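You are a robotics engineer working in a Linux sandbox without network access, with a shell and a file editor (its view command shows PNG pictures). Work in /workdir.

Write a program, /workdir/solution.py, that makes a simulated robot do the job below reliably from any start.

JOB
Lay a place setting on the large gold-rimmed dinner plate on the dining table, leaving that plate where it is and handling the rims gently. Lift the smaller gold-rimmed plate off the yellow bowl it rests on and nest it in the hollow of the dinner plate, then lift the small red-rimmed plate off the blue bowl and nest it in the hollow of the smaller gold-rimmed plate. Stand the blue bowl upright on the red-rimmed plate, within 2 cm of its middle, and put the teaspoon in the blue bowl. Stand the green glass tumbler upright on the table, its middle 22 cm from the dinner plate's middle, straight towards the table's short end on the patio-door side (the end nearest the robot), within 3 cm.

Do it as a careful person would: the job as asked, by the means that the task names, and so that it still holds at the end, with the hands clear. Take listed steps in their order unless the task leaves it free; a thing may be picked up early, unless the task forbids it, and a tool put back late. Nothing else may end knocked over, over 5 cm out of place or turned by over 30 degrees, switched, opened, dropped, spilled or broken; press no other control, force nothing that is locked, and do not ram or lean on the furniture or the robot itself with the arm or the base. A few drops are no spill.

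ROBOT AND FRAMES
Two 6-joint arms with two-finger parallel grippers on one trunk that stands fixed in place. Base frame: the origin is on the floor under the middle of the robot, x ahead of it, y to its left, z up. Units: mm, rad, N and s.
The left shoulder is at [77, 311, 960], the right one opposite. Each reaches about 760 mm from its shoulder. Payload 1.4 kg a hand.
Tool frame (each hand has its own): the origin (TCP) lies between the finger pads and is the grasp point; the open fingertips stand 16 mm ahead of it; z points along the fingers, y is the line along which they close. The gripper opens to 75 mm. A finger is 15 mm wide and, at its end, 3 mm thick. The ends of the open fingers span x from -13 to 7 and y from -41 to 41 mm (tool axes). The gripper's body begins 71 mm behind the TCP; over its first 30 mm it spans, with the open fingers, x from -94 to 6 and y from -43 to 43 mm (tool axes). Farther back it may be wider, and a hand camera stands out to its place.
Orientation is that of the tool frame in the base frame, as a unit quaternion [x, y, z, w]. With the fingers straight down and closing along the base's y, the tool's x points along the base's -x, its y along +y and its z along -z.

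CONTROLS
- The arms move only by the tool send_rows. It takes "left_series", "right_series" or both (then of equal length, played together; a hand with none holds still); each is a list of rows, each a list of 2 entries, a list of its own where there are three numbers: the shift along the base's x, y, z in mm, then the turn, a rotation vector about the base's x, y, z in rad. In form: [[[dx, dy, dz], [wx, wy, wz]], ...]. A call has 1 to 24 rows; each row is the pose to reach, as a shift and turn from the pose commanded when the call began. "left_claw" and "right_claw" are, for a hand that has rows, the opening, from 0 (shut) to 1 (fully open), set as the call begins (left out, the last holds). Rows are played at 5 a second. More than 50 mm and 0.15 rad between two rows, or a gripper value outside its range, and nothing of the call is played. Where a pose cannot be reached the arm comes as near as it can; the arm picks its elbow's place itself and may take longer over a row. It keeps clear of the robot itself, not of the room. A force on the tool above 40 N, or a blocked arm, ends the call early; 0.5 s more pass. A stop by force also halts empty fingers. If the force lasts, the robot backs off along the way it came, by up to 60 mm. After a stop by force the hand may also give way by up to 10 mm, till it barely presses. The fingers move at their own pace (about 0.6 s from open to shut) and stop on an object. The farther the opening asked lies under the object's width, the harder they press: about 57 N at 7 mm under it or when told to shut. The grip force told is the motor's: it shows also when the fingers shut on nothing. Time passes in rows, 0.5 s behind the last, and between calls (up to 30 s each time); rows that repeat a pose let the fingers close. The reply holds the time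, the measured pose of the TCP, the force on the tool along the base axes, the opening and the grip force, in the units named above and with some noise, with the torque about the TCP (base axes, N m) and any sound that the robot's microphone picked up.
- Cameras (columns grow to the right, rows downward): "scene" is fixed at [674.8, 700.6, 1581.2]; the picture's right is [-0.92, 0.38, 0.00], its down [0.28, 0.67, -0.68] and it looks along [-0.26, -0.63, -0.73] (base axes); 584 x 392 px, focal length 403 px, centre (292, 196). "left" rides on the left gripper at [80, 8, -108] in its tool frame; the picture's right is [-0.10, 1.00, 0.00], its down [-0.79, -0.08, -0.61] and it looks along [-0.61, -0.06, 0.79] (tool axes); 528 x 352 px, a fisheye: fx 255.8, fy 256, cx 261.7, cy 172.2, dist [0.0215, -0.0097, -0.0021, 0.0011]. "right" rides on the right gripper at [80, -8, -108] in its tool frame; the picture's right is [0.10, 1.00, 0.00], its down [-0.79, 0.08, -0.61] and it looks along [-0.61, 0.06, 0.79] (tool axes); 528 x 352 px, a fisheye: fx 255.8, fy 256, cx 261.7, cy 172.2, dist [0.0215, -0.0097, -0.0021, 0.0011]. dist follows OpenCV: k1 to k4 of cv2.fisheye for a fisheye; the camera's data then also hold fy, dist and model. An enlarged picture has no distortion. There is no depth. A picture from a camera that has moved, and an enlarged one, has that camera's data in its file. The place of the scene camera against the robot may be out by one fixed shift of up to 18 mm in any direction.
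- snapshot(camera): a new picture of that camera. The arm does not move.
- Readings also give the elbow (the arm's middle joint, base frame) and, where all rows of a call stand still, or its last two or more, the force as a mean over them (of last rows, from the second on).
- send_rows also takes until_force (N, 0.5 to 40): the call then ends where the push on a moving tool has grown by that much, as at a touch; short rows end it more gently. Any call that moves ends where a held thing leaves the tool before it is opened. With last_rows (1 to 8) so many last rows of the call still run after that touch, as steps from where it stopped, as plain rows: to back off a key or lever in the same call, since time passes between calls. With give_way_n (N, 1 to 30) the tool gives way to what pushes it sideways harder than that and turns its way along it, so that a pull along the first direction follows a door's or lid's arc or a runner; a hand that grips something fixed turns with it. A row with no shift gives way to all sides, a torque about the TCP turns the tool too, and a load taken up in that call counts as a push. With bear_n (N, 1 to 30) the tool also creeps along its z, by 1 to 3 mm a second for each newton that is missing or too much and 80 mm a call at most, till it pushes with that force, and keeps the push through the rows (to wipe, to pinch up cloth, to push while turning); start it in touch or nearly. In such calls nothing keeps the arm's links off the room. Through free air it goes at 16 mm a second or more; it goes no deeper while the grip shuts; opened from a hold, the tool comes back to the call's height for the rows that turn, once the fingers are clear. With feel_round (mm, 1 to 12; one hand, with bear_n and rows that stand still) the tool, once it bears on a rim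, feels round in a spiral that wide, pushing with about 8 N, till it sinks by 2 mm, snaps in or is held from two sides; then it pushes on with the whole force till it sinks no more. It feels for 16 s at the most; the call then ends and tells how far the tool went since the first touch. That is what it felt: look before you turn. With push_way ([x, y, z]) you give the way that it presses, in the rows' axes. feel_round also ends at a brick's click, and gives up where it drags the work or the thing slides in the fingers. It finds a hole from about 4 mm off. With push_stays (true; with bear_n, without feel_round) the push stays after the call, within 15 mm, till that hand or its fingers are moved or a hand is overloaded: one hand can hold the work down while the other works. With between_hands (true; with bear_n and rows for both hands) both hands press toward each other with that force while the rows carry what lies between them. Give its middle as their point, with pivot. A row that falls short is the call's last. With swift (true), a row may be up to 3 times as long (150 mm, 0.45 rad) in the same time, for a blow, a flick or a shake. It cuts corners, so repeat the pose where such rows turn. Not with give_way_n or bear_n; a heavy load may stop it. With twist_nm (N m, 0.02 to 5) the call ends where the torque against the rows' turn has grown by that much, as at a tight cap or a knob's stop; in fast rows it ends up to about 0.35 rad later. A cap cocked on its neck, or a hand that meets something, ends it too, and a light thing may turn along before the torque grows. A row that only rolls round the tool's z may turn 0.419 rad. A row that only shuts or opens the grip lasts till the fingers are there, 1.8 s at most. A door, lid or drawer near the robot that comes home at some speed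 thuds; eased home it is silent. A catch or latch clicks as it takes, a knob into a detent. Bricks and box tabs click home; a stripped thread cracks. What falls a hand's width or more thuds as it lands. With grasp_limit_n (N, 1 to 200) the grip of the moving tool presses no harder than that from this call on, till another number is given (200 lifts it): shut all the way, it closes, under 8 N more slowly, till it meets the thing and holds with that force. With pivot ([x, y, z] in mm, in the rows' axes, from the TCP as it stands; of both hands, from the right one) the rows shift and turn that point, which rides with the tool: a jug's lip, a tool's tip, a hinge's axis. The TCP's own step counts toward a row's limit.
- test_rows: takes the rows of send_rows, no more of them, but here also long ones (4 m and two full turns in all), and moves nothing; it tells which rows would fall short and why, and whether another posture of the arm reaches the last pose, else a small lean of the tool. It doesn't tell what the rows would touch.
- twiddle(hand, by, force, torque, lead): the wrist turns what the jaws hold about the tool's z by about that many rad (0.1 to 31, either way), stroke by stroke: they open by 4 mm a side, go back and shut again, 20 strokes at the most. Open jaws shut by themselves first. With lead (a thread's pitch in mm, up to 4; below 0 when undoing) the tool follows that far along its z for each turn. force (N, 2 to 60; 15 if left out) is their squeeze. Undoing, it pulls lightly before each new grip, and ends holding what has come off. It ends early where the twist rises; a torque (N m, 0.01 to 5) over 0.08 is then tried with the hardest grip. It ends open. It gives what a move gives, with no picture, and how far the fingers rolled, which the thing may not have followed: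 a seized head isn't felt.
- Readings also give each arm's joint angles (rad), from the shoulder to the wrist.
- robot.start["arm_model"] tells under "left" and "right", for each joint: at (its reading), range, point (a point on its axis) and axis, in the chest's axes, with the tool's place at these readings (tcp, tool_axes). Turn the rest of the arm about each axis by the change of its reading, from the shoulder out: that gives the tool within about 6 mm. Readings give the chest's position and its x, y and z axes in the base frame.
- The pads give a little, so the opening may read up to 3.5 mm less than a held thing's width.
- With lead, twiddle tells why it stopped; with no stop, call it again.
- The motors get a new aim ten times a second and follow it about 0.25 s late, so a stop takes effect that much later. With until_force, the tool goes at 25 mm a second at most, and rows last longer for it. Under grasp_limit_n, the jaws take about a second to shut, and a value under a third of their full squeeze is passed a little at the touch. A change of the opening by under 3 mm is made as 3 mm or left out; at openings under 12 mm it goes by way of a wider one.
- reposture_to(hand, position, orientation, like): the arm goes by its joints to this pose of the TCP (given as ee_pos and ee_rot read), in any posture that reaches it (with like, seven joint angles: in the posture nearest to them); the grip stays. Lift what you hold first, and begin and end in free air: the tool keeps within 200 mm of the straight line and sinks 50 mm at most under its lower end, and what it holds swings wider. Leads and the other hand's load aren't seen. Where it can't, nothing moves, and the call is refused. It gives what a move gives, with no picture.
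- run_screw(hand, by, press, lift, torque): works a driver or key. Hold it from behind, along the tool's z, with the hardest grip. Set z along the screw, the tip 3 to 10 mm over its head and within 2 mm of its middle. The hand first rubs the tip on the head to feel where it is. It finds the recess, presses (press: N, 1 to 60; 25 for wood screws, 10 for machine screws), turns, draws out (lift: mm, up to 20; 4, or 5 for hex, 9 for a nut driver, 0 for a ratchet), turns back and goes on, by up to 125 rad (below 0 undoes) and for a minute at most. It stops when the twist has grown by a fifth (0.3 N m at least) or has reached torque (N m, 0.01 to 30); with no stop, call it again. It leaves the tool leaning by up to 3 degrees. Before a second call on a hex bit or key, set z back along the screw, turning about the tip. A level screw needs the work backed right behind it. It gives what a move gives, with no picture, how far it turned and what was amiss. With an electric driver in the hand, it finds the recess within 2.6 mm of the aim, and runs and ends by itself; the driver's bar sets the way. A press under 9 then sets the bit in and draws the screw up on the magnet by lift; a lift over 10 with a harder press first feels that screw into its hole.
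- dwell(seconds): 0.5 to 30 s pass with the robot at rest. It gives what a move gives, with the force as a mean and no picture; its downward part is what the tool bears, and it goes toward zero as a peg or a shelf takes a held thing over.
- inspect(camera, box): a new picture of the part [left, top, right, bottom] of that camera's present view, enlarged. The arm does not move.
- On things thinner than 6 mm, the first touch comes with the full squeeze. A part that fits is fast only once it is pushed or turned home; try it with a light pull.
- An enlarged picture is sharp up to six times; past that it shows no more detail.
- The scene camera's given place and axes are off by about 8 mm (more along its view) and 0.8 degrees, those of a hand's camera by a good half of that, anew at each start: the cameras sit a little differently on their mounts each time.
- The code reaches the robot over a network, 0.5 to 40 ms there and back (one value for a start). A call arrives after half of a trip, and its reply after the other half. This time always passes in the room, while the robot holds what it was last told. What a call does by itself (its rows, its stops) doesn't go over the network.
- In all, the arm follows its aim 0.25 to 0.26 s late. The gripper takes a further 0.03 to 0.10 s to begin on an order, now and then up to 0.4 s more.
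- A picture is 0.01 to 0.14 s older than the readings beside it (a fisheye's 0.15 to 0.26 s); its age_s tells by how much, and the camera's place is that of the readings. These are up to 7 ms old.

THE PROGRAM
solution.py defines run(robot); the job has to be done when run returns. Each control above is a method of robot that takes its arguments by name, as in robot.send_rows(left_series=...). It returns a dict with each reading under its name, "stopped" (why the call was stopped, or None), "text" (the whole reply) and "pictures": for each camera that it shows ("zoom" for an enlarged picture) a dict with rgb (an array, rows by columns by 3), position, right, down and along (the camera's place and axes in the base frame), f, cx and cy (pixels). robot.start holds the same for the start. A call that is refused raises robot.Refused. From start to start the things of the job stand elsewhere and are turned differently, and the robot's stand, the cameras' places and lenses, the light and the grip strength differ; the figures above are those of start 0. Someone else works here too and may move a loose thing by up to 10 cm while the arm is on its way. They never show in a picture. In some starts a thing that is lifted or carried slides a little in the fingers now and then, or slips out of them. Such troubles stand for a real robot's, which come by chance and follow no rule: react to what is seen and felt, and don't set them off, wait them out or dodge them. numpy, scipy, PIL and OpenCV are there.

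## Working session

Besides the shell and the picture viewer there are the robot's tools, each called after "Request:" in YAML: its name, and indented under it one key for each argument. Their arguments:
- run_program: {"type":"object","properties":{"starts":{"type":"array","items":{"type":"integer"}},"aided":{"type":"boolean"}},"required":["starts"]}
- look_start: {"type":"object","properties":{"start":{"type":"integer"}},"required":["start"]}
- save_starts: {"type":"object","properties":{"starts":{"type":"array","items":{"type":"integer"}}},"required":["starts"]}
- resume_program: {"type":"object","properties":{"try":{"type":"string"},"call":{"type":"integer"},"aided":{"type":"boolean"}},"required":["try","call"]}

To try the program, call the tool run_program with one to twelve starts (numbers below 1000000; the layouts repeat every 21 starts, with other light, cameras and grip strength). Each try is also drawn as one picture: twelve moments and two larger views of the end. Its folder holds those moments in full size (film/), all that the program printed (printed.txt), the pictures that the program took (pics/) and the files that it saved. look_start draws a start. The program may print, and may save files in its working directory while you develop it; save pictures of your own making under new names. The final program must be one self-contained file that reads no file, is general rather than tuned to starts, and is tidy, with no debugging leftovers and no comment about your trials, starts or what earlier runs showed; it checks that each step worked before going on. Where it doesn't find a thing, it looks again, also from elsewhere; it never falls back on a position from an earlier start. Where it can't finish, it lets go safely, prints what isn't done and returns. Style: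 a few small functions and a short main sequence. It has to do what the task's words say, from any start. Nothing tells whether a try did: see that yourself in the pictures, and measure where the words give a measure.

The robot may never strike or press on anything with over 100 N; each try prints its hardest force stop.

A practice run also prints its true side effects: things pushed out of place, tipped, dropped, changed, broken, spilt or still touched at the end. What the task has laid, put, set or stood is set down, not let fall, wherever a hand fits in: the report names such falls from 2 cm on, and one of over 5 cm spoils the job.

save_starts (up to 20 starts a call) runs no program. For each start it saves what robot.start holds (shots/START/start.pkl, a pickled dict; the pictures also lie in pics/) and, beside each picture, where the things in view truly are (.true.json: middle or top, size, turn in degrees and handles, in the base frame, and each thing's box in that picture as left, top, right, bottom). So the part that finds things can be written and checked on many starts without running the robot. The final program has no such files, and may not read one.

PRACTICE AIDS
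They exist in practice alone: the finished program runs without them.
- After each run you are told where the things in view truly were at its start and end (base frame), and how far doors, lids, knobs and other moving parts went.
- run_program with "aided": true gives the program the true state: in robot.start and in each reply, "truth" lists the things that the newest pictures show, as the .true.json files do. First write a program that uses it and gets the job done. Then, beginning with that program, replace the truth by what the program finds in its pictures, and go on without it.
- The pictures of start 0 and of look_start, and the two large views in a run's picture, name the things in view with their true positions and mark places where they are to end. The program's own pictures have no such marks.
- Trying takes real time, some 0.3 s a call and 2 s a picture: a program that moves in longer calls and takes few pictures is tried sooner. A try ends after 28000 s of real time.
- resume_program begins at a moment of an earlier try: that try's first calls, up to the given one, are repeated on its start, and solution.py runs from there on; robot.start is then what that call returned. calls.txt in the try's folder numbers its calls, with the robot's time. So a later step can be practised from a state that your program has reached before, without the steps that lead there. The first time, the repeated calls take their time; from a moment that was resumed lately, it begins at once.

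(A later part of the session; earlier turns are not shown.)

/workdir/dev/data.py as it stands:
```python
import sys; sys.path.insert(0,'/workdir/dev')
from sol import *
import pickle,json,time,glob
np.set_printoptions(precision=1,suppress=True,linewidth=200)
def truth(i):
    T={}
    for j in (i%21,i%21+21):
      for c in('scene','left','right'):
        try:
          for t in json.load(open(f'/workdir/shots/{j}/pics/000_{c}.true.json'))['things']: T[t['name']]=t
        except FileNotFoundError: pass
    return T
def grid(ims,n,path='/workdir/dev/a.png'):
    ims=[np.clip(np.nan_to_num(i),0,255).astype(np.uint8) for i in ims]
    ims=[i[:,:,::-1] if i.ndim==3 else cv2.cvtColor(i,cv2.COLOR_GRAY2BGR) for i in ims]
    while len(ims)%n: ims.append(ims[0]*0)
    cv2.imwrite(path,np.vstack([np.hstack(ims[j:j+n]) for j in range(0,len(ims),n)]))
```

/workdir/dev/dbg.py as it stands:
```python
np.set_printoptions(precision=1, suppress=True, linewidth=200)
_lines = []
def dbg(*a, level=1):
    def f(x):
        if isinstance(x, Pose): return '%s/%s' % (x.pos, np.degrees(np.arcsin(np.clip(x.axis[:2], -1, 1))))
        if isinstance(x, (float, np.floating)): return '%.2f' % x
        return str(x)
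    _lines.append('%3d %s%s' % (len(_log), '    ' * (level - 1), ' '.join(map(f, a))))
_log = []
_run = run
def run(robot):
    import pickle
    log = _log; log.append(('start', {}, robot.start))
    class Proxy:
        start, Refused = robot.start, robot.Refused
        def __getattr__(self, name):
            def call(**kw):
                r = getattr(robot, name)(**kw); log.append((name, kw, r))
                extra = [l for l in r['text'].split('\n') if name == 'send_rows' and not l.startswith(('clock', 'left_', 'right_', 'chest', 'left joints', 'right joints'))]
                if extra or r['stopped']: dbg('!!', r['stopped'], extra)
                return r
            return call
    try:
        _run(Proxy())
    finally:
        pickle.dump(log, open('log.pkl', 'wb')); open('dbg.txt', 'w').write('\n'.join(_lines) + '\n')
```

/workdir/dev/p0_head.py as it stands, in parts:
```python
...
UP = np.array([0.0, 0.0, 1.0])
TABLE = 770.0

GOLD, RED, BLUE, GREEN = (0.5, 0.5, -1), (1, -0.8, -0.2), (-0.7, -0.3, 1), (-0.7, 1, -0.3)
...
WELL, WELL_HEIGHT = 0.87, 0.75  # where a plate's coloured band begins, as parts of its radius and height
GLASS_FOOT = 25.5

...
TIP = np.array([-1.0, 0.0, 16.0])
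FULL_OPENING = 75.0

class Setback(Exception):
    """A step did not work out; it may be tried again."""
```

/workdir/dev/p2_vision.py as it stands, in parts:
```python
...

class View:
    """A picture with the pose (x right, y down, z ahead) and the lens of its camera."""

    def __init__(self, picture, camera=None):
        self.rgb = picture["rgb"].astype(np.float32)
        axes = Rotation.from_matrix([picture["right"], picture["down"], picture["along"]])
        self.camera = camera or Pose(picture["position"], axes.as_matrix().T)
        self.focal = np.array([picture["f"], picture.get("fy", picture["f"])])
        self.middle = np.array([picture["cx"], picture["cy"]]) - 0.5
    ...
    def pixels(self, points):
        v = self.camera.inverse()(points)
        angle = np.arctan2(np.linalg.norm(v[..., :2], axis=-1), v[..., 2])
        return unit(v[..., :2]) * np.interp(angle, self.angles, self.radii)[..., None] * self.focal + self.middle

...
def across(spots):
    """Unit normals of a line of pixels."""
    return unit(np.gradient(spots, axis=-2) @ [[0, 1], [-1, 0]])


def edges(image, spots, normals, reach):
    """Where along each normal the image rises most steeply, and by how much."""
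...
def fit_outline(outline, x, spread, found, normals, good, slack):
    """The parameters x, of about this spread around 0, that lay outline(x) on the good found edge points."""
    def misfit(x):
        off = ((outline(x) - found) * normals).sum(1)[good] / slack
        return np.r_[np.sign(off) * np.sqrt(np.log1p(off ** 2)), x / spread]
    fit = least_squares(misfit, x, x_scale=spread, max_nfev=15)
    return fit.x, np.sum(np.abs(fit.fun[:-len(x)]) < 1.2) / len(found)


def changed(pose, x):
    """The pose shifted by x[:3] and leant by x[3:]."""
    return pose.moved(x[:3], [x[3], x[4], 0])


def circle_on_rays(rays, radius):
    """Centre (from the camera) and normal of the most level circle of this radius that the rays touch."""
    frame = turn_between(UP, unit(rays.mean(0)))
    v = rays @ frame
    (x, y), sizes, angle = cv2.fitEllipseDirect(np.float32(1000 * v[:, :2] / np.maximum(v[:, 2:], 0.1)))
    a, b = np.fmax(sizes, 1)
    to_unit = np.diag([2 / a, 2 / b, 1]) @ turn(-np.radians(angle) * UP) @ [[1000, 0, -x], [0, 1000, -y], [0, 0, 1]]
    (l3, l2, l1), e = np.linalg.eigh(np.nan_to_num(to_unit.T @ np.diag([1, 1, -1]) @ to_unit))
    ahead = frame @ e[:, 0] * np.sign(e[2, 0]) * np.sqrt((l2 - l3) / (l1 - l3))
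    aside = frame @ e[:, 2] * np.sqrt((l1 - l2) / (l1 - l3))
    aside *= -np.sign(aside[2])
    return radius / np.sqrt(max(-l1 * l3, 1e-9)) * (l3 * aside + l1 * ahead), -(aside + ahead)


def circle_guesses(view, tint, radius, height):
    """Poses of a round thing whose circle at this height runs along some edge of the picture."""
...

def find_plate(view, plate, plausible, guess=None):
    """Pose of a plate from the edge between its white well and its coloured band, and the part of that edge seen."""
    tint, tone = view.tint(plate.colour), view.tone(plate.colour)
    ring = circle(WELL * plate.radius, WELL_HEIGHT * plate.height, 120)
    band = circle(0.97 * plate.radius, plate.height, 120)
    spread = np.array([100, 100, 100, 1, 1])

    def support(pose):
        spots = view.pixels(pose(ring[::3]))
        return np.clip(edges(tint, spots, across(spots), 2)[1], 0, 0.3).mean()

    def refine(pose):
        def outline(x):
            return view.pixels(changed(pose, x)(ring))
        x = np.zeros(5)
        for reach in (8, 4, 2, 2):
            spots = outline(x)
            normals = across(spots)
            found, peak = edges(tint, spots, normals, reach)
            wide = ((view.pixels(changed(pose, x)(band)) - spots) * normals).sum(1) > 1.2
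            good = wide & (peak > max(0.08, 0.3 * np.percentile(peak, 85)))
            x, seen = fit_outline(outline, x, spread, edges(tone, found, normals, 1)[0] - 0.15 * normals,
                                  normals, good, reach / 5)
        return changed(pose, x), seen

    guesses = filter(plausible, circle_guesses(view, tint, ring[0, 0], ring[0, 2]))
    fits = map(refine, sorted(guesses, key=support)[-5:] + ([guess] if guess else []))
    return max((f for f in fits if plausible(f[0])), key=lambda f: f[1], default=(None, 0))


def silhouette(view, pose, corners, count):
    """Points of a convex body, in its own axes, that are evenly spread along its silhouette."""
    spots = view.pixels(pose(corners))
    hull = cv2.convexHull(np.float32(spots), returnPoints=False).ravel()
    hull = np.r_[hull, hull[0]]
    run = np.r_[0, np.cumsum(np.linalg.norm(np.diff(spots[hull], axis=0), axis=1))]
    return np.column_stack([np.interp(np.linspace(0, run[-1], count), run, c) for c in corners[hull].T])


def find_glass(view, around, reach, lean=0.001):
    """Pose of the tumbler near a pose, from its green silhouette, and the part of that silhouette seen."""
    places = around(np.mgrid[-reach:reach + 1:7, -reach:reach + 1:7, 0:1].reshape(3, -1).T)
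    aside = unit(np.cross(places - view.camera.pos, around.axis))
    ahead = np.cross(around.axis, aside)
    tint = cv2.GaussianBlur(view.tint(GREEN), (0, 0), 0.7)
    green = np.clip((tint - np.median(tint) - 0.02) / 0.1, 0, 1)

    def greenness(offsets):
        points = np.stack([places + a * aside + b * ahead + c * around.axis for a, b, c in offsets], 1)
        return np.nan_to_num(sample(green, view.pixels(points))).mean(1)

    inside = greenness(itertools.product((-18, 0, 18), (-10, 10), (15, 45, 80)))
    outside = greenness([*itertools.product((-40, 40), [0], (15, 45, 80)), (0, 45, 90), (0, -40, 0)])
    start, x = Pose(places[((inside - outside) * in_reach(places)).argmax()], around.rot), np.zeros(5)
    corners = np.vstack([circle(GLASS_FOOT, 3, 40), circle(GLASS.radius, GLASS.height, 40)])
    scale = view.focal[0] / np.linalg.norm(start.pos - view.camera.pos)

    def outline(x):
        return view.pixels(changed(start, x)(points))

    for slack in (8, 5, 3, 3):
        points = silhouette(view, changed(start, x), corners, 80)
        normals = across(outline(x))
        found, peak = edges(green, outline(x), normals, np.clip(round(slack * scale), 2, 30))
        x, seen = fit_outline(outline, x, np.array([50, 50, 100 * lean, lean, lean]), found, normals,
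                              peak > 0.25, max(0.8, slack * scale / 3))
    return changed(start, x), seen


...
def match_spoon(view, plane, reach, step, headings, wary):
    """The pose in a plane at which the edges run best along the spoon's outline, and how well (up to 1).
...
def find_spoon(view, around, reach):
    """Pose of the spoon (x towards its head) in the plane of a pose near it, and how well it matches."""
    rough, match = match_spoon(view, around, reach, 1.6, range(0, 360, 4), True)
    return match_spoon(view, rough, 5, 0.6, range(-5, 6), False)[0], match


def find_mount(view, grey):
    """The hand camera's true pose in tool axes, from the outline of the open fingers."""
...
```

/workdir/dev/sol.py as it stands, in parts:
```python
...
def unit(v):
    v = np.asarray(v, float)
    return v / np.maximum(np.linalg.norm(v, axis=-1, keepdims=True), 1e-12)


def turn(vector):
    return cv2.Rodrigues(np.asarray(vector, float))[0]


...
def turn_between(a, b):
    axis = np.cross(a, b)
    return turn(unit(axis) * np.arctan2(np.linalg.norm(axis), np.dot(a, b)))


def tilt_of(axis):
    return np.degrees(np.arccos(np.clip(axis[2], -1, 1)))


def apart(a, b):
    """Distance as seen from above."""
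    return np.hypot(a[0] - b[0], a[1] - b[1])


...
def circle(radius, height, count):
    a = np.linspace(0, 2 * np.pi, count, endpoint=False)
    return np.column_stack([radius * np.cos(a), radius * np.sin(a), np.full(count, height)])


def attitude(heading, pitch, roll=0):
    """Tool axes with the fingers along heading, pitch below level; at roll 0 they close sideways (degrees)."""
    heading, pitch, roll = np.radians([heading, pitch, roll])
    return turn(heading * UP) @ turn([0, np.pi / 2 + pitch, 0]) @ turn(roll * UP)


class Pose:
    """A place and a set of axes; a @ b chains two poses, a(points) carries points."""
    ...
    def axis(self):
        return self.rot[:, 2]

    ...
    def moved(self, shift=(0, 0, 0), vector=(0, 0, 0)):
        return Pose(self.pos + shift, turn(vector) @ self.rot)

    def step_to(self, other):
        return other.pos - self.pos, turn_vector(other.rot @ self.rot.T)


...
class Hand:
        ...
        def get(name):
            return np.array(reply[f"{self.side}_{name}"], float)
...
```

```bash
cd /workdir; python3 - <<'E'
s=open('dev/p0_head.py').read()
a=s.index('Thing = '); b=s.index('GLASS_FOOT')
s=s[:a]+'''
# floor: height of the hollow. ring: radius and height of the circle where the white inside meets the coloured rim.
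Thing = namedtuple("Thing", "name radius height floor colour ring")
DINNER = Thing("dinner plate", 130, 21.2, 7, GOLD, (113.1, 15.9))
DESSERT = Thing("smaller gold-rimmed plate", 100, 16.6, 7, GOLD, (87, 12.5))
SIDE = Thing("red-rimmed plate", 85, 15.3, 7, RED, (73.8, 11.5))
BOWL = Thing("blue bowl", 72, 63.5, 8, BLUE, (69.5, 63))
YELLOW = Thing("yellow bowl", 65, 81, 8, GOLD, (62.5, 80.5))
SPOON = Thing("teaspoon", 68, 7, 0, None, None)
GLASS = Thing("green tumbler", 30, 85, 0, GREEN, None)
'''+s[b:]
open('dev/p0_head.py','w').write(s)

s=open('dev/p2_vision.py').read()
s=s.replace('''class View:''','''# seen: how much of the outline the picture bears out (0 to 1). doubt: covariance of the shift and the lean.
Sighting = namedtuple("Sighting", "pose seen doubt", defaults=(None, 0, None))


class View:''',1)
s=s.replace("    return fit.x, np.sum(np.abs(fit.fun[:-len(x)]) < 1.2) / len(found)","    return fit.x, np.sum(np.abs(fit.fun[:-len(x)]) < 1.2) / len(found), np.linalg.inv(fit.jac.T @ fit.jac)")
s=s.replace("x, seen = fit_outline","x, seen, doubt = fit_outline").replace("x, seen, doubt = fit_outline(outline, x, np.array([6","x, seen, _ = fit_outline(outline, x, np.array([6")
a=s.index('def find_plate'); b=s.index('def silhouette')
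s=s[:a]+'''def find_dish(view, dish, plausible, guess=None):
    """Finds a plate or bowl by the edge between its white inside and its coloured rim."""
    tint, tone = view.tint(dish.colour), view.tone(dish.colour)
    ring, rim = circle(*dish.ring, 120), circle(max(dish.ring[0] + 2, 0.97 * dish.radius), dish.height, 120)

    def support(pose):
        spots = view.pixels(pose(ring[::3]))
        return np.clip(edges(tint, spots, across(spots), 2)[1], 0, 0.3).mean()

    def refine(pose):
        def outline(x):
            return view.pixels(changed(pose, x)(ring))
        x = np.zeros(5)
        for reach in (8, 4, 2, 2):
            spots = outline(x)
            normals = across(spots)
            found, peak = edges(tint, spots, normals, reach)
            rim_shows = ((view.pixels(changed(pose, x)(rim)) - spots) * normals).sum(1) > 1.2
            good = rim_shows & (peak > max(0.08, 0.3 * np.percentile(peak, 85)))
            found = edges(tone, found, normals, 1)[0] - 0.15 * normals
            x, seen, doubt = fit_outline(outline, x, np.array([100, 100, 100, 1, 1]), found, normals, good, reach / 4)
        return Sighting(changed(pose, x), seen, doubt)

    guesses = sorted(filter(plausible, circle_guesses(view, tint, *dish.ring)), key=support)[-5:]
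    fits = map(refine, guesses + ([guess] if guess else []))
    return max((fit for fit in fits if plausible(fit.pose)), key=lambda fit: fit.seen, default=Sighting())


'''+s[b:]
s=s.replace("    return changed(start, x), seen\n","    return Sighting(changed(start, x), seen, doubt)\n")
s=s.replace("np.array([50, 50, 100 * lean, lean, lean])","np.array([50, 50, 2 + 100 * lean, lean, lean])")
s=s.replace("    return match_spoon(view, rough, 5, 0.6, range(-5, 6), False)[0], match","    return Sighting(match_spoon(view, rough, 5, 0.6, range(-5, 6), False)[0], match)")
s=s.replace("np.sqrt((l2 - l3) / (l1 - l3))","np.sqrt((l2 - l3) / (l1 - l3 + 1e-9))").replace("np.sqrt((l1 - l2) / (l1 - l3))","np.sqrt((l1 - l2) / (l1 - l3 + 1e-9))")
open('dev/p2_vision.py','w').write(s)

s=open('dev/p1_geom.py').read()
s=s.rstrip()+'''

    def backed(self, distance):
        return self.moved(-distance * self.axis)

    def turned_about(self, point, vector):
        return Pose(point + turn(vector) @ (self.pos - point), turn(vector) @ self.rot)

    def towards(self, other, part):
        shift, vector = self.step_to(other)
        return self.moved(part * shift, part * vector)


'''
open('dev/p1_geom.py','w').write(s)
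E
cat > dev/p3_hand.py <<'E'
# ---------------------------------------------------------------- moving

class Chain:
    """Kinematics of one arm: a swivel, three joints that bend in its plane, a sideways joint and a roll."""

    def __init__(self, start, side):
        model = {key: np.array(value, float) for key, value in start["arm_model"][side].items()}
        base, shoulder, _, elbow, wrist, sideways, rolling = model["point"] + start["chest position"]
        tool = Pose(model["tcp"] + start["chest position"], model["tool_axes"].T)
        knuckle = rolling + tool.axis * ((sideways - rolling) @ tool.axis)
        self.base, self.shoulder = np.r_[base[:2], shoulder[2]], apart(base, shoulder)
        self.knuckle = tool.inverse()(knuckle)
        self.links = np.linalg.norm([elbow - shoulder, wrist - elbow, knuckle - wrist], axis=1)
        self.limits = model["range"][[0, 1, 3, 4, 5, 6]].T
        self.limits[:, 2] += np.arccos(unit(elbow - shoulder) @ unit(wrist - elbow)) - model["at"][3]
        self.limits[:, 4] -= np.pi / 2

    def forward(self, joints):
        """The tool's pose, the places of elbow, wrist and knuckle, and the axes of the last three joints."""
        swivel, leans = turn(joints[0] * UP), np.cumsum(joints[1:4])
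        links = self.links[:, None] * np.column_stack([np.sin(leans), np.zeros(3), np.cos(leans)])
        places = self.base + (np.cumsum(links, axis=0) + [self.shoulder, 0, 0]) @ swivel.T
        bent = swivel @ turn([0, leans[2], 0])
        rot = bent @ turn([joints[4], 0, 0]) @ turn(joints[5] * UP)
        return Pose(places[2] - rot @ self.knuckle, rot), places, np.array([bent[:, 1], bent[:, 0], rot[:, 2]])

    def inverse(self, pose):
        """The joint angles for a pose, whether within their limits or not."""
        x, y, z = pose(self.knuckle) - self.base
        swivel = np.arctan2(y, x)
        rot = turn(-swivel * UP) @ pose.rot
        lean = np.arctan2(rot[0, 2], rot[2, 2]) % (2 * np.pi)
        upper, fore, last = self.links
        out, up = np.hypot(x, y) - self.shoulder - last * np.sin(lean), z - last * np.cos(lean)
        elbow = np.arccos(np.clip((out ** 2 + up ** 2 - upper ** 2 - fore ** 2) / (2 * upper * fore), -1, 1))
        shoulder = np.arctan2(out, up) - np.arctan2(fore * np.sin(elbow), upper + fore * np.cos(elbow))
        return np.array([swivel, shoulder, elbow, lean - shoulder - elbow,
                         -np.arcsin(np.clip(rot[1, 2], -1, 1)), np.arctan2(rot[1, 0], rot[1, 1])])

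    def slack(self, joints):
        """Degrees left till a joint is at its end or the arm is stretched."""
        return np.degrees(min(*(joints - self.limits[0]), *(self.limits[1] - joints), joints[2] - 0.2))


class Hand:
    """One arm. Its pose is the reading plus the errors that its pictures of known things reveal."""

    def __init__(self, robot, side):
        self.robot, self.side, self.outward = robot, side, 1 if side == "left" else -1
        self.chain = Chain(robot.start, side)
        self.errors = np.zeros(6)  # a shift, then the play of the last three joints
        self.doubt = np.diag([30, 30, 15, 0.06, 0.06, 0.06]) ** 2
        self.read(robot.start)
        self.sighted_at = self.joints
        self.mount = self.reading.inverse() @ View(robot.start["pictures"][side]).camera

    def read(self, reply):
        self.reading = Pose(reply[f"{self.side}_ee_pos"], Rotation.from_quat(reply[f"{self.side}_ee_rot"]).as_matrix())
        self.joints = self.chain.inverse(self.reading)
        self.width = reply[f"{self.side}_gripper_width"]
        self.force = np.array(reply[f"{self.side}_wrist_force"])  # DBG

    @property
    def pose(self):
        return self.corrected(self.reading, self.joints)

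    def corrected(self, pose, joints, sign=1):
        return pose.moved(sign * self.errors[:3], sign * self.errors[3:] @ self.chain.forward(joints)[2])

    def joints_for(self, pose):
        return self.chain.inverse(self.corrected(pose, self.chain.inverse(pose), -1))

    def learn(self, sighting, true_pose):
        """Updates the errors, as a Kalman filter, from where the hand's camera saw a thing of known pose."""
        change = min(1, np.abs(self.joints - self.sighted_at).sum())
        self.doubt += change * np.diag([3, 3, 3, 0.008, 0.008, 0.008]) ** 2
        self.sighted_at, axes = self.joints, self.chain.forward(self.joints)[2]
        effect = np.block([[np.eye(3), np.cross(axes, sighting.pose.pos - self.pose.pos).T],
                           [np.zeros((2, 3)), axes.T[:2]]])
        miss = np.r_[true_pose.pos - sighting.pose.pos, np.cross(sighting.pose.axis, true_pose.axis)[:2]]
        noise = 4 * sighting.doubt + np.diag([0.7, 0.7, 0.7, 0.005, 0.005]) ** 2
        weight = np.linalg.inv(effect @ self.doubt @ effect.T + noise)
        dbg('learn', self.side, 'miss', miss[:3], np.degrees(miss[3:]), 'seen', sighting.seen, 'sd', np.sqrt(np.diag(noise))[:3], 'chi', miss @ weight @ miss, level=2)
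        if miss @ weight @ miss > 40:
            return False
        gain = self.doubt @ effect.T @ weight
        self.errors += gain @ miss
        self.doubt -= gain @ effect @ self.doubt
        return True

    def look(self):
        return View(self.robot.snapshot(camera=self.side)["pictures"][self.side], self.pose @ self.mount)

    def spheres(self, pose, joints, opening):
        """Balls (x, y, z, radius) that cover the fingers, and others that cover the rest of hand and forearm."""
        fingers = [(x, side * (opening / 2 + thick - 3), z, 3) for side in (-1, 1) for z, thick, back in
                   ((12, 4, -8), (-11, 8, -25), (-35, 17, -48), (-58, 25, -88)) for x in (4, back / 2, back)]
        body = [(x, y, -77, 10) for x in (-86, -44, -2) for y in (-38, 0, 38)]
        body += [(-44, 0, z, 31) for z in (-105, -140, -175)] + [(-85, 0, -100, 18), (20, 0, -112, 8), (50, 0, -114, 8)]
        body += [(87, 8 * self.outward, -117, 22)]
        fingers, body = (np.c_[pose(part[:, :3]), part[:, 3]] for part in (np.array(fingers), np.array(body)))
        _, (elbow, wrist, knuckle), axes = self.chain.forward(joints)
        arm = np.vstack([np.linspace(elbow, wrist, 5), knuckle - 68 * axes[1]]) + self.errors[:3]
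        return fingers, np.vstack([body, np.c_[arm, np.full(len(arm), 45)]])

    def send(self, steps, opening=None, **options):
        """Plays rows of shifts and turns; tells why they stopped early, if they did."""
        if opening is not None:
            options[f"{self.side}_claw"] = float(np.clip(opening / FULL_OPENING, 0, 1))
        options[f"{self.side}_series"] = np.array(steps, float).tolist()
        reply = self.robot.send_rows(**options)
        self.read(reply)
        return reply["stopped"]

    def shift(self, shift, vector=(0, 0, 0), pace=25, **options):
        """Moves straight by a shift and a turn, at pace mm a row, setting off and arriving softly."""
        step = np.array([shift, vector], float)
        length = max(np.linalg.norm(step, axis=1) * [1, 300])
        if length > 700:
            return self.shift(*step / 2, pace, **options) or self.shift(*step / 2, pace, **options)
        time = np.linspace(0, 1, min(24, 2 + int(length / pace)) + 1)[1:]
        return self.send([step * (t - 0.08 * np.sin(2 * np.pi * t)) for t in time], **options)

    def go(self, goal, within=3, tries=4, **options):
        """Moves straight to a pose, then makes up for what the soft joints leave over."""
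        for _ in range(tries):
            stopped = self.shift(*self.pose.step_to(goal), **options)
            shift, vector = self.pose.step_to(goal)
            dbg('go', shift, np.degrees(vector), self.force, self.width, stopped, level=3)
            if stopped or np.hypot(np.linalg.norm(shift), 80 * np.linalg.norm(vector)) < within:
                break
        return stopped

    def swing(self, joints, **options):
        """Moves by the joints, which keeps every pose on the way within reach."""
        for calls_left in range(1 + int(np.abs(joints - self.joints).sum() / 2.8), 0, -1):
            way = (joints - self.joints) / calls_left
            parts = np.linspace(0, 1, min(24, 3 + int(np.abs(way) @ [14, 14, 10, 7, 7, 7] / 1.3)) + 1)
            first, *poses = (self.chain.forward(self.joints + part * way)[0] for part in parts)
            if self.send([first.step_to(pose) for pose in poses], **options):
                raise Setback(f"the {self.side} arm met something on its way")

    def grip(self, opening, **options):
        self.send(np.zeros((4, 2, 3)), opening, **options)


E
sed -i 's|@ \[14, 14, 10, 7, 7, 7\] / 1.3)|@ [12, 12, 8, 7, 7, 7])|; s|np.abs(joints - self.joints).sum() / 2.8|np.abs(joints - self.joints) @ ROWS_PER_RAD / 20|; s|@ \[12, 12, 8, 7, 7, 7\]|@ ROWS_PER_RAD|' dev/p3_hand.py
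sed -i 's|^FULL_OPENING = 75.0|FULL_OPENING = 75.0\nROWS_PER_RAD = np.array([14, 14, 10, 7, 7, 7])  # for each joint, so that no row gets too long|' dev/p0_head.py
cat > dev/p4_table.py <<'E'
# ---------------------------------------------------------------- the table and what is on it

class Table:
    """Keeps track of the things, in the frame of the levelled scene camera, and moves the hands between them."""

    def __init__(self, robot):
        self.robot = robot
        self.left, self.right = self.hands = Hand(robot, "left"), Hand(robot, "right")
        self.scene = View(robot.start["pictures"]["scene"])
        self.where = {}

    def view(self, place=None, reach=0):
        """A picture of the scene camera, whole or enlarged around a place."""
        if place is not None:
            spots = self.scene.pixels(place + np.vstack([circle(reach, height, 16) for height in (-10, 90)]))
            size = np.array(self.scene.rgb.shape[1::-1])
            low, high = np.clip(spots.min(0), 0, size), np.clip(spots.max(0), 0, size)
            if min(high - low) > 30:
                reply = self.robot.inspect(camera="scene", box=[int(v) for v in (*low, *high)])
                return View(reply["pictures"]["zoom"], self.scene.camera)
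        return View(self.robot.snapshot(camera="scene")["pictures"]["scene"], self.scene.camera)

    def spot(self, thing, view, around, reach, rise=100):
        """Looks for a thing in a picture, within reach of a pose; notes and gives its pose if it is there."""
        def plausible(pose):
            top = TABLE + 45 if thing in (DINNER, YELLOW) else around.pos[2] + rise
            return apart(pose.pos, around.pos) < reach and TABLE - 45 < pose.pos[2] < top

        if thing is SPOON:
            found, enough = find_spoon(view, around, min(reach, 300)), 0.56
        elif thing is GLASS:
            found, enough = find_glass(view, around, reach), 0.45
        else:
            found, enough = find_dish(view, thing, plausible, around), 0.4
        dbg('spot', thing.name, found.pose, found.seen, level=2)
        if found.seen < enough:
            return None
        self.where[thing] = found.pose
        return found.pose

    def glance(self, thing):
        """Looks for a thing with the scene camera: where it was, then around there, then all over the table."""
        for reach in (25, 130, 600):
            if reach == 600:
                found = self.spot(thing, self.view(), MIDDLE, reach, rise=125)
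            elif thing in self.where:
                last = self.where[thing]
                found = self.spot(thing, self.view(last.pos, thing.radius + reach), last, reach, rise=30)
            else:
                continue
            if found and reach > 25:
                return self.spot(thing, self.view(found.pos, thing.radius + 25), found, 25, rise=30) or found
            if found:
                return found
        return None

    def locate(self, thing):
        """Finds a thing, if need be with the arms out of the way or with their own cameras."""
        if self.glance(thing):
            return self.where[thing]
        for hand in self.hands:
            self.park(hand)
        if self.glance(thing):
            return self.where[thing]
        for hand in self.hands:
            for lookout in lookouts(hand):
                self.travel(hand, lookout)
                if self.spot(thing, self.sight(hand), Pose([*lookout.pos[:2] + [80, 0], TABLE]), 400):
                    self.park(hand)
                    return self.where[thing]
            self.park(hand)
        raise Setback(f"the {thing.name} is nowhere to be seen")

    def sight(self, hand, view=None):
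        """Corrects the hand's pose by the plates that both it and the scene camera see; gives its picture."""
        view = view or hand.look()
        plates = [p for p in (DINNER, DESSERT, SIDE) if p in self.where and not self.covered(p)]
        for plate in sorted(plates, key=lambda p: apart(self.where[p].pos, hand.pose.pos))[1::-1]:
            true = self.glance(plate)
            if true:
                reach = 30 + 0.25 * np.linalg.norm(true.pos - view.camera.pos)
                found = find_dish(view, plate, lambda pose: np.linalg.norm(pose.pos - true.pos) < reach, true)
                if found.seen > 0.3:
                    hand.learn(found, true)
                    view.camera = hand.pose @ hand.mount
        dbg('sight', hand.side, hand.errors[:3], np.degrees(hand.errors[3:]), np.sqrt(np.diag(hand.doubt)) * [1, 1, 1, 57, 57, 57])
        return view

    def covered(self, plate):
        return plate is DESSERT and SIDE in self.where and apart(self.where[SIDE].pos, self.where[DESSERT].pos) < 60

    def survey(self):
        """Levels the scene camera on the plates, finds the things, and sets up the hands' cameras."""
        for hand in self.hands:
            hand.shift([-20, 0, 80])
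            self.park(hand)
        dinner = self.locate(DINNER)
        level = turn_between(dinner.axis, UP)
        self.scene.camera = Pose([*dinner.pos[:2], TABLE], level) @ Pose(-dinner.pos) @ self.scene.camera
        self.where = {DINNER: Pose([*dinner.pos[:2], TABLE])}
        for thing in (DESSERT, SIDE, GLASS):
            self.glance(thing)
        for hand in self.hands:
            self.set_up(hand)
            self.park(hand)

    def set_up(self, hand):
        """Finds how the hand's camera sits and how the arm errs, from several pictures of fingers and plates."""
        given, greys = hand.mount, []
        for lookout in lookouts(hand):
            self.travel(hand, lookout)
            view = hand.look()
            greys.append(view.rgb.mean(2))
            view.camera = given
            mount, seen = find_mount(view, np.mean(greys, axis=0))
            dbg('mount', hand.side, (given.inverse() @ mount).pos, seen)
            if seen > 0.7:
                hand.mount = mount
            view.camera = hand.pose @ hand.mount
            self.sight(hand, view)
            if len(greys) > 1 and seen > 0.85 and hand.doubt[0, 0] < 25:
                return

    def gaps(self, balls, spare=()):
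        """How far the balls stay from each thing, leaving out the spare ones."""
        gaps = []
        for thing, pose in self.where.items():
            if thing not in spare:
                out = np.linalg.norm(balls[:, :2] - pose.pos[:2], axis=1) - thing.radius
                over = balls[:, 2] - pose(circle(thing.radius, thing.height, 8))[:, 2].max()
                outside = np.hypot(np.maximum(out, 0), np.maximum(over, 0)) + np.minimum(np.maximum(out, over), 0)
                gaps.append(np.min(outside - balls[:, 3]))
        return gaps

    def risk(self, hand, pose, opening, near=(), joints=None):
        """The cost of a pose of the hand: 0 with room all round, BARRED and more if out of reach or in collision.

        The fingers may come close to the near things; the first of these is the one to be held.
        """
        joints = hand.joints_for(pose) if joints is None else joints
        slack = hand.chain.slack(joints)
        if slack < 0:
            return BARRED - slack
        fingers, body = hand.spheres(pose, joints, opening)
        beam = np.maximum(body[:, 0] - hand.errors[0] - BEAM_FRONT, body[:, 2] - BEAM_TOP) - body[:, 3]
        cloth = body[:, 2] - body[:, 3] - TABLE
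        gaps = self.gaps(fingers, near) + self.gaps(body, near[:1]) + [beam.min(), 3 * cloth.min(), 2 * slack]
        return crowding(gaps)

    def travel(self, hand, goal, opening=FULL_OPENING, near=()):
        """Takes the empty hand to about a pose, rising over what is in the way."""
        def route(height):
            poses = [Pose([*p.pos[:2], height], p.rot) for p in (hand.pose, goal) if p.pos[2] < height - 15] + [goal]
            return [np.clip(hand.joints_for(p), *(hand.chain.limits + [[0.03], [-0.03]])) for p in poses]

        def crowded(stops):
            way = np.vstack([np.linspace(a, b, 10) for a, b in zip([hand.joints] + stops, stops)])
            parts = [hand.spheres(hand.corrected(hand.chain.forward(q)[0], q), q, opening) for q in way]
            balls = np.vstack([part for pair in parts for part in pair])
            return crowding(self.gaps(balls) + [np.min(balls[:, 2] - balls[:, 3]) - TABLE])

        routes = [route(TABLE + height) for height in (0, 140, 190, 240, 290)]
        for stop in min(enumerate(routes), key=lambda r: 2 * r[0] + crowded(r[1]))[1]:
            hand.swing(stop, opening=opening)

    def park(self, hand):
        home = Pose([230, 350 * hand.outward, TABLE + 230] + hand.errors[:3], attitude(15 * hand.outward, 85))
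        if np.linalg.norm(hand.pose.pos - home.pos) > 40:
            self.travel(hand, home)


def crowding(gaps):
    gaps = np.array(gaps)
    return np.sum(np.maximum(30 - gaps, 0) ** 2 / 15 + BARRED * (gaps < 0))


def lookouts(hand):
    """Poses from which a hand's camera overlooks its side of the table."""
    return [Pose([x, y * hand.outward, TABLE + z], attitude(heading * hand.outward, pitch)) for x, y, z, heading, pitch in
            ((330, 230, 230, -25, 88), (380, 130, 210, -25, 72), (260, 130, 220, -20, 95), (300, 330, 230, 0, 92))]


E
cat >> dev/p1_geom.py <<'E'
MIDDLE = Pose([480, 0, TABLE])


E
sed -i 's|^TABLE = 770.0|TABLE = 770.0\nBEAM_FRONT, BEAM_TOP = 145, 865  # the beam that carries the arms\nBARRED = 1000  # the cost of a pose that must not be used|' dev/p0_head.py
cat > dev/p5_task.py <<'E'
# ---------------------------------------------------------------- taking and setting down

def hold(tip, rot):
    """The pose of the tool that has its fingertips at this point."""
    return Pose(tip - rot @ TIP, rot)


def rim_grips(dish, slope, depth, swivels):
    """Grips (tool poses in the dish's axes, each with a cost) that pinch a wall of this slope."""
    inward = attitude(0, slope)[:, 2]
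    tip = np.array([1 - dish.radius, 0, dish.height - 2]) + (depth - 1) * inward
    return [(hold(tip, attitude(0, slope, roll) @ turn([0, np.radians(swivel), 0])), abs(swivel) / 2)
            for roll in (-90, 90) for swivel in swivels]


def grips_for(thing):
    if thing is GLASS:
        return [(Pose([0, 0, 58], attitude(0, pitch)), abs(pitch - 70) / 5) for pitch in range(40, 101, 10)]
    if thing is SPOON:
        return [(hold([6, 0, 7 * abs(np.cos(np.radians(pitch)))], attitude(heading, pitch)), (pitch - 90) ** 2 / 80)
                for heading in (0, 180) for pitch in range(50, 121, 10)]
    if thing is BOWL:
        return rim_grips(BOWL, 66, 24, (0, -20, 20))
    return rim_grips(thing, 18, 23 if thing is DESSERT else 14.5, [0])


def all_round(pose, step=10):
    return [pose @ Pose(rot=turn(np.radians(heading) * UP)) for heading in range(0, 360, step)]


def rests_for(thing, place):
    """Poses, each with a cost, in which the thing may be let go at a place."""
    if thing is not SPOON:
        return [(pose, 0) for pose in all_round(Pose(place))]
    rests = []
    for dip, roll in itertools.product((36, 46), (0, -25, 25, -50, 50)):
        leaning = Pose([8, 0, 1 + abs(roll) / 12], turn([0, np.radians(dip), 0]) @ turn([np.radians(roll), 0, 0]))
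        rests += [(pose @ leaning @ Pose([-60, 0, -1]), (dip - 36) / 2 + roll ** 2 / 150) for pose in all_round(Pose(place), 15)]
    return rests


def body_of(thing, pose):
    """Balls around a held thing."""
    if thing is SPOON:
        points = np.linspace([-60, 0, 0], [60, 0, 0], 5)
    else:
        points = np.vstack([circle(thing.radius, 0.8 * thing.height, 16), circle(0.7 * thing.radius, 0, 12)])
    return np.c_[pose(points), np.zeros(len(points))]


def plan_carry(table, hand, thing, grip, start, rest):
    """The cost and the two ends of the lowest good way through the air between two poses of a held thing."""
    def way(rise):
        height = max(start.pos[2], rest.pos[2]) + rise
        ends = [Pose([*pose.pos[:2], height], pose.rot) for pose in (start, rest)]
        poses = [ends[0].towards(ends[1], part) for part in np.linspace(0, 1, 7)]
        return rise / 10 + max(table.risk(hand, pose @ grip, 5, [thing]) + crowding(table.gaps(body_of(thing, pose), [thing]))
                               for pose in poses), ends
    return min(map(way, (35, 55, 75, 95, 115)), key=lambda w: w[0])


def plan(table, hand, thing, place, holds):
    """The best of the holds (cost, pose of the thing, grip) with a rest at the place and a way there."""
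    near = [thing, DINNER, DESSERT, SIDE] + [BOWL] * (thing is SPOON) if thing is not GLASS else [thing]
    pairs, rests = [], {}
    for cost, pose, grip in holds:
        if cost < BARRED:
            if grip not in rests:
                rests[grip] = [(extra + table.risk(hand, rest @ grip, RELEASE[thing], near), rest)
                               for rest, extra in rests_for(thing, place)]
            pairs += [(cost + more + 3 * np.linalg.norm(pose.step_to(rest)[1]), pose, grip, rest)
                      for more, rest in rests[grip] if more < BARRED]
    best = Plan(BARRED)
    for cost, pose, grip, rest in sorted(pairs, key=lambda pair: pair[0])[:60]:
        if cost + 4 < best.cost:
            more, way = plan_carry(table, hand, thing, grip, pose, rest)
            best = min(best, Plan(cost + more, hand, pose, grip, rest, way), key=lambda p: p.cost)
    return best


def run_in(thing, grasp):
    """The pose from which the hand takes a last look, and the one from which it slides onto the thing."""
    if thing in (DESSERT, SIDE):
        return grasp.backed(45).moved(65 * UP), grasp.backed(35)
    ahead = {BOWL: 40, SPOON: 25, GLASS: 65}[thing]
    return grasp.backed(ahead + 25), grasp.backed(ahead)


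def plan_move(table, hand, thing, place):
    """Chooses how to take a thing from where it is to a place."""
    pose, near = table.where[thing], [thing] + [{DESSERT: YELLOW, SIDE: BOWL}.get(thing)]
    holds = []
    for (grip, cost), turned in itertools.product(grips_for(thing), [pose] if thing is SPOON else all_round(pose)):
        grasp = turned @ grip
        holds.append((cost + max(table.risk(hand, p, OPENING[thing], near) for p in (grasp, *run_in(thing, grasp))), turned, grip))
    return plan(table, hand, thing, place, holds)


Plan = namedtuple("Plan", "cost hand pose grip rest way", defaults=[None] * 5)
OPENING = {DESSERT: 20, SIDE: 18, BOWL: 26, SPOON: 28, GLASS: FULL_OPENING}
RELEASE = {DESSERT: 13, SIDE: 13, BOWL: 20, SPOON: 20, GLASS: FULL_OPENING}
SQUEEZE = {DESSERT: 45, SIDE: 45, BOWL: 45, SPOON: 40, GLASS: 25}


def tr(table, tag, thing, hand):  # DBG
    key = {DESSERT: 'dessert', SIDE: 'side', BOWL: 'blue', SPOON: 'spoon', GLASS: 'tumbler'}[thing]  # DBG
    t = [(t['centre'], t['tilt'], t['yaw']) for t in table.robot.snapshot(camera='scene')['truth'] if key in t['name']] if 'truth' in table.robot.start else ''  # DBG
    dbg(tag, key, t, 'tip', hand.pose(TIP), 'pitch', tilt_of(hand.pose.axis) - 90, 'w', hand.width, 'F', hand.force)  # DBG


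def take(table, hand, thing, place):
    """Grips a thing and gives the plan for carrying it."""
    for _ in range(4):
        pose = table.locate(thing)
        for plate, bowl in ((DESSERT, YELLOW), (SIDE, BOWL)):
            if plate in table.where and table.where[plate].pos[2] > TABLE + 45:
                table.where[bowl] = Pose([*table.where[plate].pos[:2], TABLE])
        chosen = plan_move(table, hand, thing, place)
        if chosen.cost >= BARRED:
            raise Setback(f"there is no room to take the {thing.name}")
        grasp = chosen.pose @ chosen.grip
        end = chosen.rest @ chosen.grip  # DBG
        dbg('plan', thing.name, chosen.cost, 'grasp', np.degrees(hand.joints_for(grasp)).round(), grasp.axis, 'end', np.degrees(hand.joints_for(end)).round(), end.axis, chosen.way[0].pos)
        table.travel(hand, run_in(thing, grasp)[0])
        view = table.sight(hand)
        now = thing in (SPOON, GLASS) and table.spot(thing, view, pose, 25) or table.glance(thing)
        if not now or apart(now.pos, pose.pos) > 15:
            continue
        grasp = now @ pose.inverse() @ grasp
        hand.go(run_in(thing, grasp)[1], within=2, opening=OPENING[thing])
        hand.go(grasp, within=1.5, pace=8)
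        tr(table, 'at', thing, hand)  # DBG
        hand.grip(0, grasp_limit_n=SQUEEZE[thing])
        tr(table, 'shut', thing, hand)  # DBG
        return chosen._replace(pose=now @ pose.inverse() @ chosen.pose)
    raise Setback(f"the {thing.name} keeps moving")


def held(table, hand, thing, grip):
    """The grip as it is now, seen by the scene camera where that is possible."""
    if hand.width < 1:
        raise Setback(f"the {thing.name} is not in the fingers")
    expected = hand.pose @ grip.inverse()
    table.where[thing] = expected
    if thing.ring:
        seen = table.spot(thing, table.view(expected.pos, thing.radius + 35), expected, 50, rise=20)
        dbg('held', expected, seen)
        if seen:
            return Pose(seen.pos, turn_between(expected.axis, seen.axis) @ expected.rot).inverse() @ hand.pose
    return grip


def carry(table, thing, chosen, target):
    hand = chosen.hand
    lifted = Pose([*chosen.pose.pos[:2], chosen.way[0].pos[2]], chosen.pose.rot) @ chosen.grip
    hand.go(lifted, within=5, pace=15)
    tr(table, 'lift', thing, hand)  # DBG
    grip = held(table, hand, thing, chosen.grip)
    hand.go(chosen.way[0] @ grip, within=6)
    hand.go(chosen.way[1] @ grip, within=6, pace=20)
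    tr(table, 'over', thing, hand)  # DBG
    grip = held(table, hand, thing, grip)
    return grip, chosen.rest


def pitched(pose, pitch, about):
    return pose.turned_about(about, unit(np.cross(UP, pose.axis)) * np.radians(pitch + 90 - tilt_of(pose.axis)))


def lay_plate(table, hand, plate, grip, rest):
    def touching(grip):
        level = rest @ grip
        return pitched(level, 24, rest.pos + 0.6 * plate.radius * unit(level.axis * [1, 1, 0]))

    hand.go(touching(grip).moved(22 * UP), pace=12)
    tr(table, 'low', plate, hand)  # DBG
    grip = held(table, hand, plate, grip)
    hand.go(touching(grip).moved(-4 * UP), within=2, tries=3, pace=4)
    tr(table, 'touch', plate, hand)  # DBG
    hand.grip(RELEASE[plate])
    tr(table, 'open', plate, hand)  # DBG
    ahead = unit(hand.pose.axis * [1, 1, 0])
    flat = pitched(rest @ grip, 29, rest.pos - plate.radius * ahead + (plate.height - 2) * UP).moved(4 * UP)
    hand.go(flat, within=2, tries=2, pace=4)
    tr(table, 'flat', plate, hand)  # DBG
    hand.go(flat.moved(-32 * ahead + 12 * UP), tries=2, within=5, pace=5)
    tr(table, 'out', plate, hand)  # DBG
    hand.shift(-10 * ahead + 50 * UP)


def set_down(table, hand, thing, grip, rest):
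    hand.go((rest @ grip).moved(15 * UP), pace=12)
    grip = held(table, hand, thing, grip)
    tr(table, 'low', thing, hand)  # DBG
    hand.look()  # DBG
    hand.go((rest @ grip).moved(10 * UP), within=2, pace=6)
    hand.go((rest @ grip).moved(-3 * UP), within=2, tries=3, pace=4)
    tr(table, 'touch', thing, hand)  # DBG
    hand.grip(RELEASE[thing])
    tr(table, 'open', thing, hand)  # DBG
    hand.go(hand.pose.backed(70), tries=1, pace=10)
    tr(table, 'out', thing, hand)  # DBG


def run(robot):
    table = Table(robot)
    table.survey()
    for thing, hand, base in ((DESSERT, table.left, DINNER), (SIDE, table.right, DESSERT), (BOWL, table.right, SIDE),
                              (SPOON, table.left, BOWL), (GLASS, table.right, DINNER)):
        place = table.locate(base).pos + ([0, -220, 0] if thing is GLASS else base.floor * UP)
        chosen = take(table, hand, thing, place)
        grip, rest = carry(table, thing, chosen, place)
        (lay_plate if thing in (DESSERT, SIDE) else set_down)(table, hand, thing, grip, rest)
        table.park(hand)
        if thing is not SPOON:
            dbg('RESULT', thing.name, table.locate(thing).pos - place)
        else:
            table.view(place, 90)


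E
cat > dev/build.sh <<'E'
#!/bin/bash
cd /workdir; cat dev/p[0-5]*.py > dev/sol.py; echo 'def dbg(*a,**k): pass' >> dev/sol.py
cat dev/p[0-5]*.py dev/dbg.py > solution.py
E
chmod +x dev/build.sh; dev/build.sh
cat > dev/t12.py <<'E'
from data import *
class Fake:
    def __init__(s,i): s.start=pickle.load(open(f'shots/{i}/start.pkl','rb'))
N={DINNER:'gold rimmed dinner plate',DESSERT:'gold rimmed dessert plate',SIDE:'holiday side plate',BOWL:'blue cereal bowl',YELLOW:'yellow latte bowl',SPOON:'teaspoon',GLASS:'green juice tumbler'}
t0=time.time()
for i in range(21):
    tb=Table(Fake(i)); T=truth(i)
    if i==0:
        for h in tb.hands: print(h.joints.round(3).tolist(),tb.robot.start[h.side+'_joint angles'],h.chain.forward(h.joints)[0].step_to(h.reading))
    for th,n in N.items(): tb.where[th]=Pose([*T[n]['centre'][:2],T[n]['foot_top_z'][0]],turn(np.radians(T[n]['yaw'])*UP))
    o=''
    for th,h,base in ((DESSERT,tb.left,DINNER),(SIDE,tb.right,DESSERT),(BOWL,tb.right,SIDE),(SPOON,tb.left,BOWL),(GLASS,tb.right,DINNER)):
        place=tb.where[base].pos+([0,-220,0] if th is GLASS else base.floor*UP)
        p=plan_move(tb,h,th,place)
        hd=lambda q:'%4.0f/%2.0f'%(np.degrees(np.arctan2(q.axis[1],q.axis[0])),tilt_of(q.axis)-90)
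        o+=' | %4.0f '%p.cost+(hd(p.pose@p.grip)+hd(p.rest@p.grip) if p.hand else ' '*14)
        tb.where[th]=Pose(place)
    print('%2d'%i,o)
print(time.time()-t0)
E
python3 dev/t12.py
```

```text
[0.596, 0.501, 1.326, 1.306, -0.003, 0.596] [-0.595, 0.499, 0.0, 1.567, 1.065, 1.574, -0.595] (array([-0.,  0., -0.]), array([0., 0., 0.]))
[0.003, 0.468, 1.386, 1.284, 0.006, -0.005] [0.003, 0.468, 0.0, 1.627, 1.044, 1.578, -0.003] (array([0., 0., 0.]), array([0., 0., 0.]))
 0  | 1000                |   41   30/18 -20/18 |    4   20/66  20/66 |   41  -21/70 -66/44 |    6   34/60  30/60
 1  | 1000                |   17  -40/18 -10/18 |    4   10/66  10/66 |   22   51/70 -59/63 |    4   47/70  50/70
 2  | 1000                |   15  -20/18 -20/18 |    4  -10/66 -10/66 |   24  -80/80 -60/34 |    4   45/70  40/70
 3  | 1000                |   27  -40/18 -20/18 |    4  -10/66 -10/66 |   16  -78/90 -75/54 |    4   67/70  70/70
 4  | 1000                |   52  -50/18 -30/18 |    4  -20/66 -20/66 |   28  -68/70 -16/63 |    4   63/70  60/70
 5  | 1000                |   17   60/18  60/18 |    4   10/66  10/66 |   16  -81/90 -75/54 |    6   39/70  40/70
 6  | 1000                |   19  -40/18 -20/18 |    4   30/66  30/66 |   18   66/90  -0/54 |    4   16/70  20/70
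 7  | 1000                |   19   20/18  10/18 |    4   20/66  20/66 |   24   25/80  -0/34 |    6  -40/60 -40/60
 8  | 1000                |   31   30/18 -10/18 |    4  -10/66 -10/66 |   31   57/80  -0/44 |    4   38/70  40/70
 9  | 1000                |   21   30/18  10/18 |    4   20/66  20/66 |   18  -60/80 -60/44 |    6   48/60  50/60
10  | 1000                |   26   30/18  30/18 |    4   20/66  20/66 |   18  -61/80 -60/44 |    4   19/70  20/70
11  | 1000                |   45  -50/18 -20/18 |    4  -20/66 -20/66 |   19   83/90  15/54 |    4   54/70  50/70
12  | 1000                |   19  -50/18 -20/18 |    4   30/66  30/66 |   13   -6/80  -0/44 |    4  -49/70 -50/70
13  | 1000                |   30   40/18  40/18 |    4   10/66  10/66 |   22  -72/70  14/63 |    4   34/70  30/70
14  | 1000                |   16  -20/18 -20/18 |    4    0/66   0/66 |   17    3/90 -15/54 |    4   74/70  60/70
15  | 1000                |   26   40/18  30/18 |    4   40/66  40/66 |   22   34/70 -89/63 |    4   69/70  70/70
16  | 1000                |   19  -40/18 -10/18 |    4    0/66   0/66 |   19   95/90  15/54 |    4   60/70  60/70
17  | 1000                |   19   60/18  10/18 |    4    0/66   0/66 |   23   -1/70 -74/63 |    4  -50/70 -50/70
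18  | 1000                |   16   40/18  20/18 |    4    0/66   0/66 |   20  102/90  -0/54 |    4   63/70  60/70
19  | 1000                |   19   30/18  20/18 |    4   30/66  30/66 |   13   29/80  30/44 |    4   74/70  70/70
20  | 1000                |   17   40/18  10/18 |    4  -10/66 -10/66 |   41   64/70 -51/44 |    5   -4/70   0/70
62.940234661102295
```

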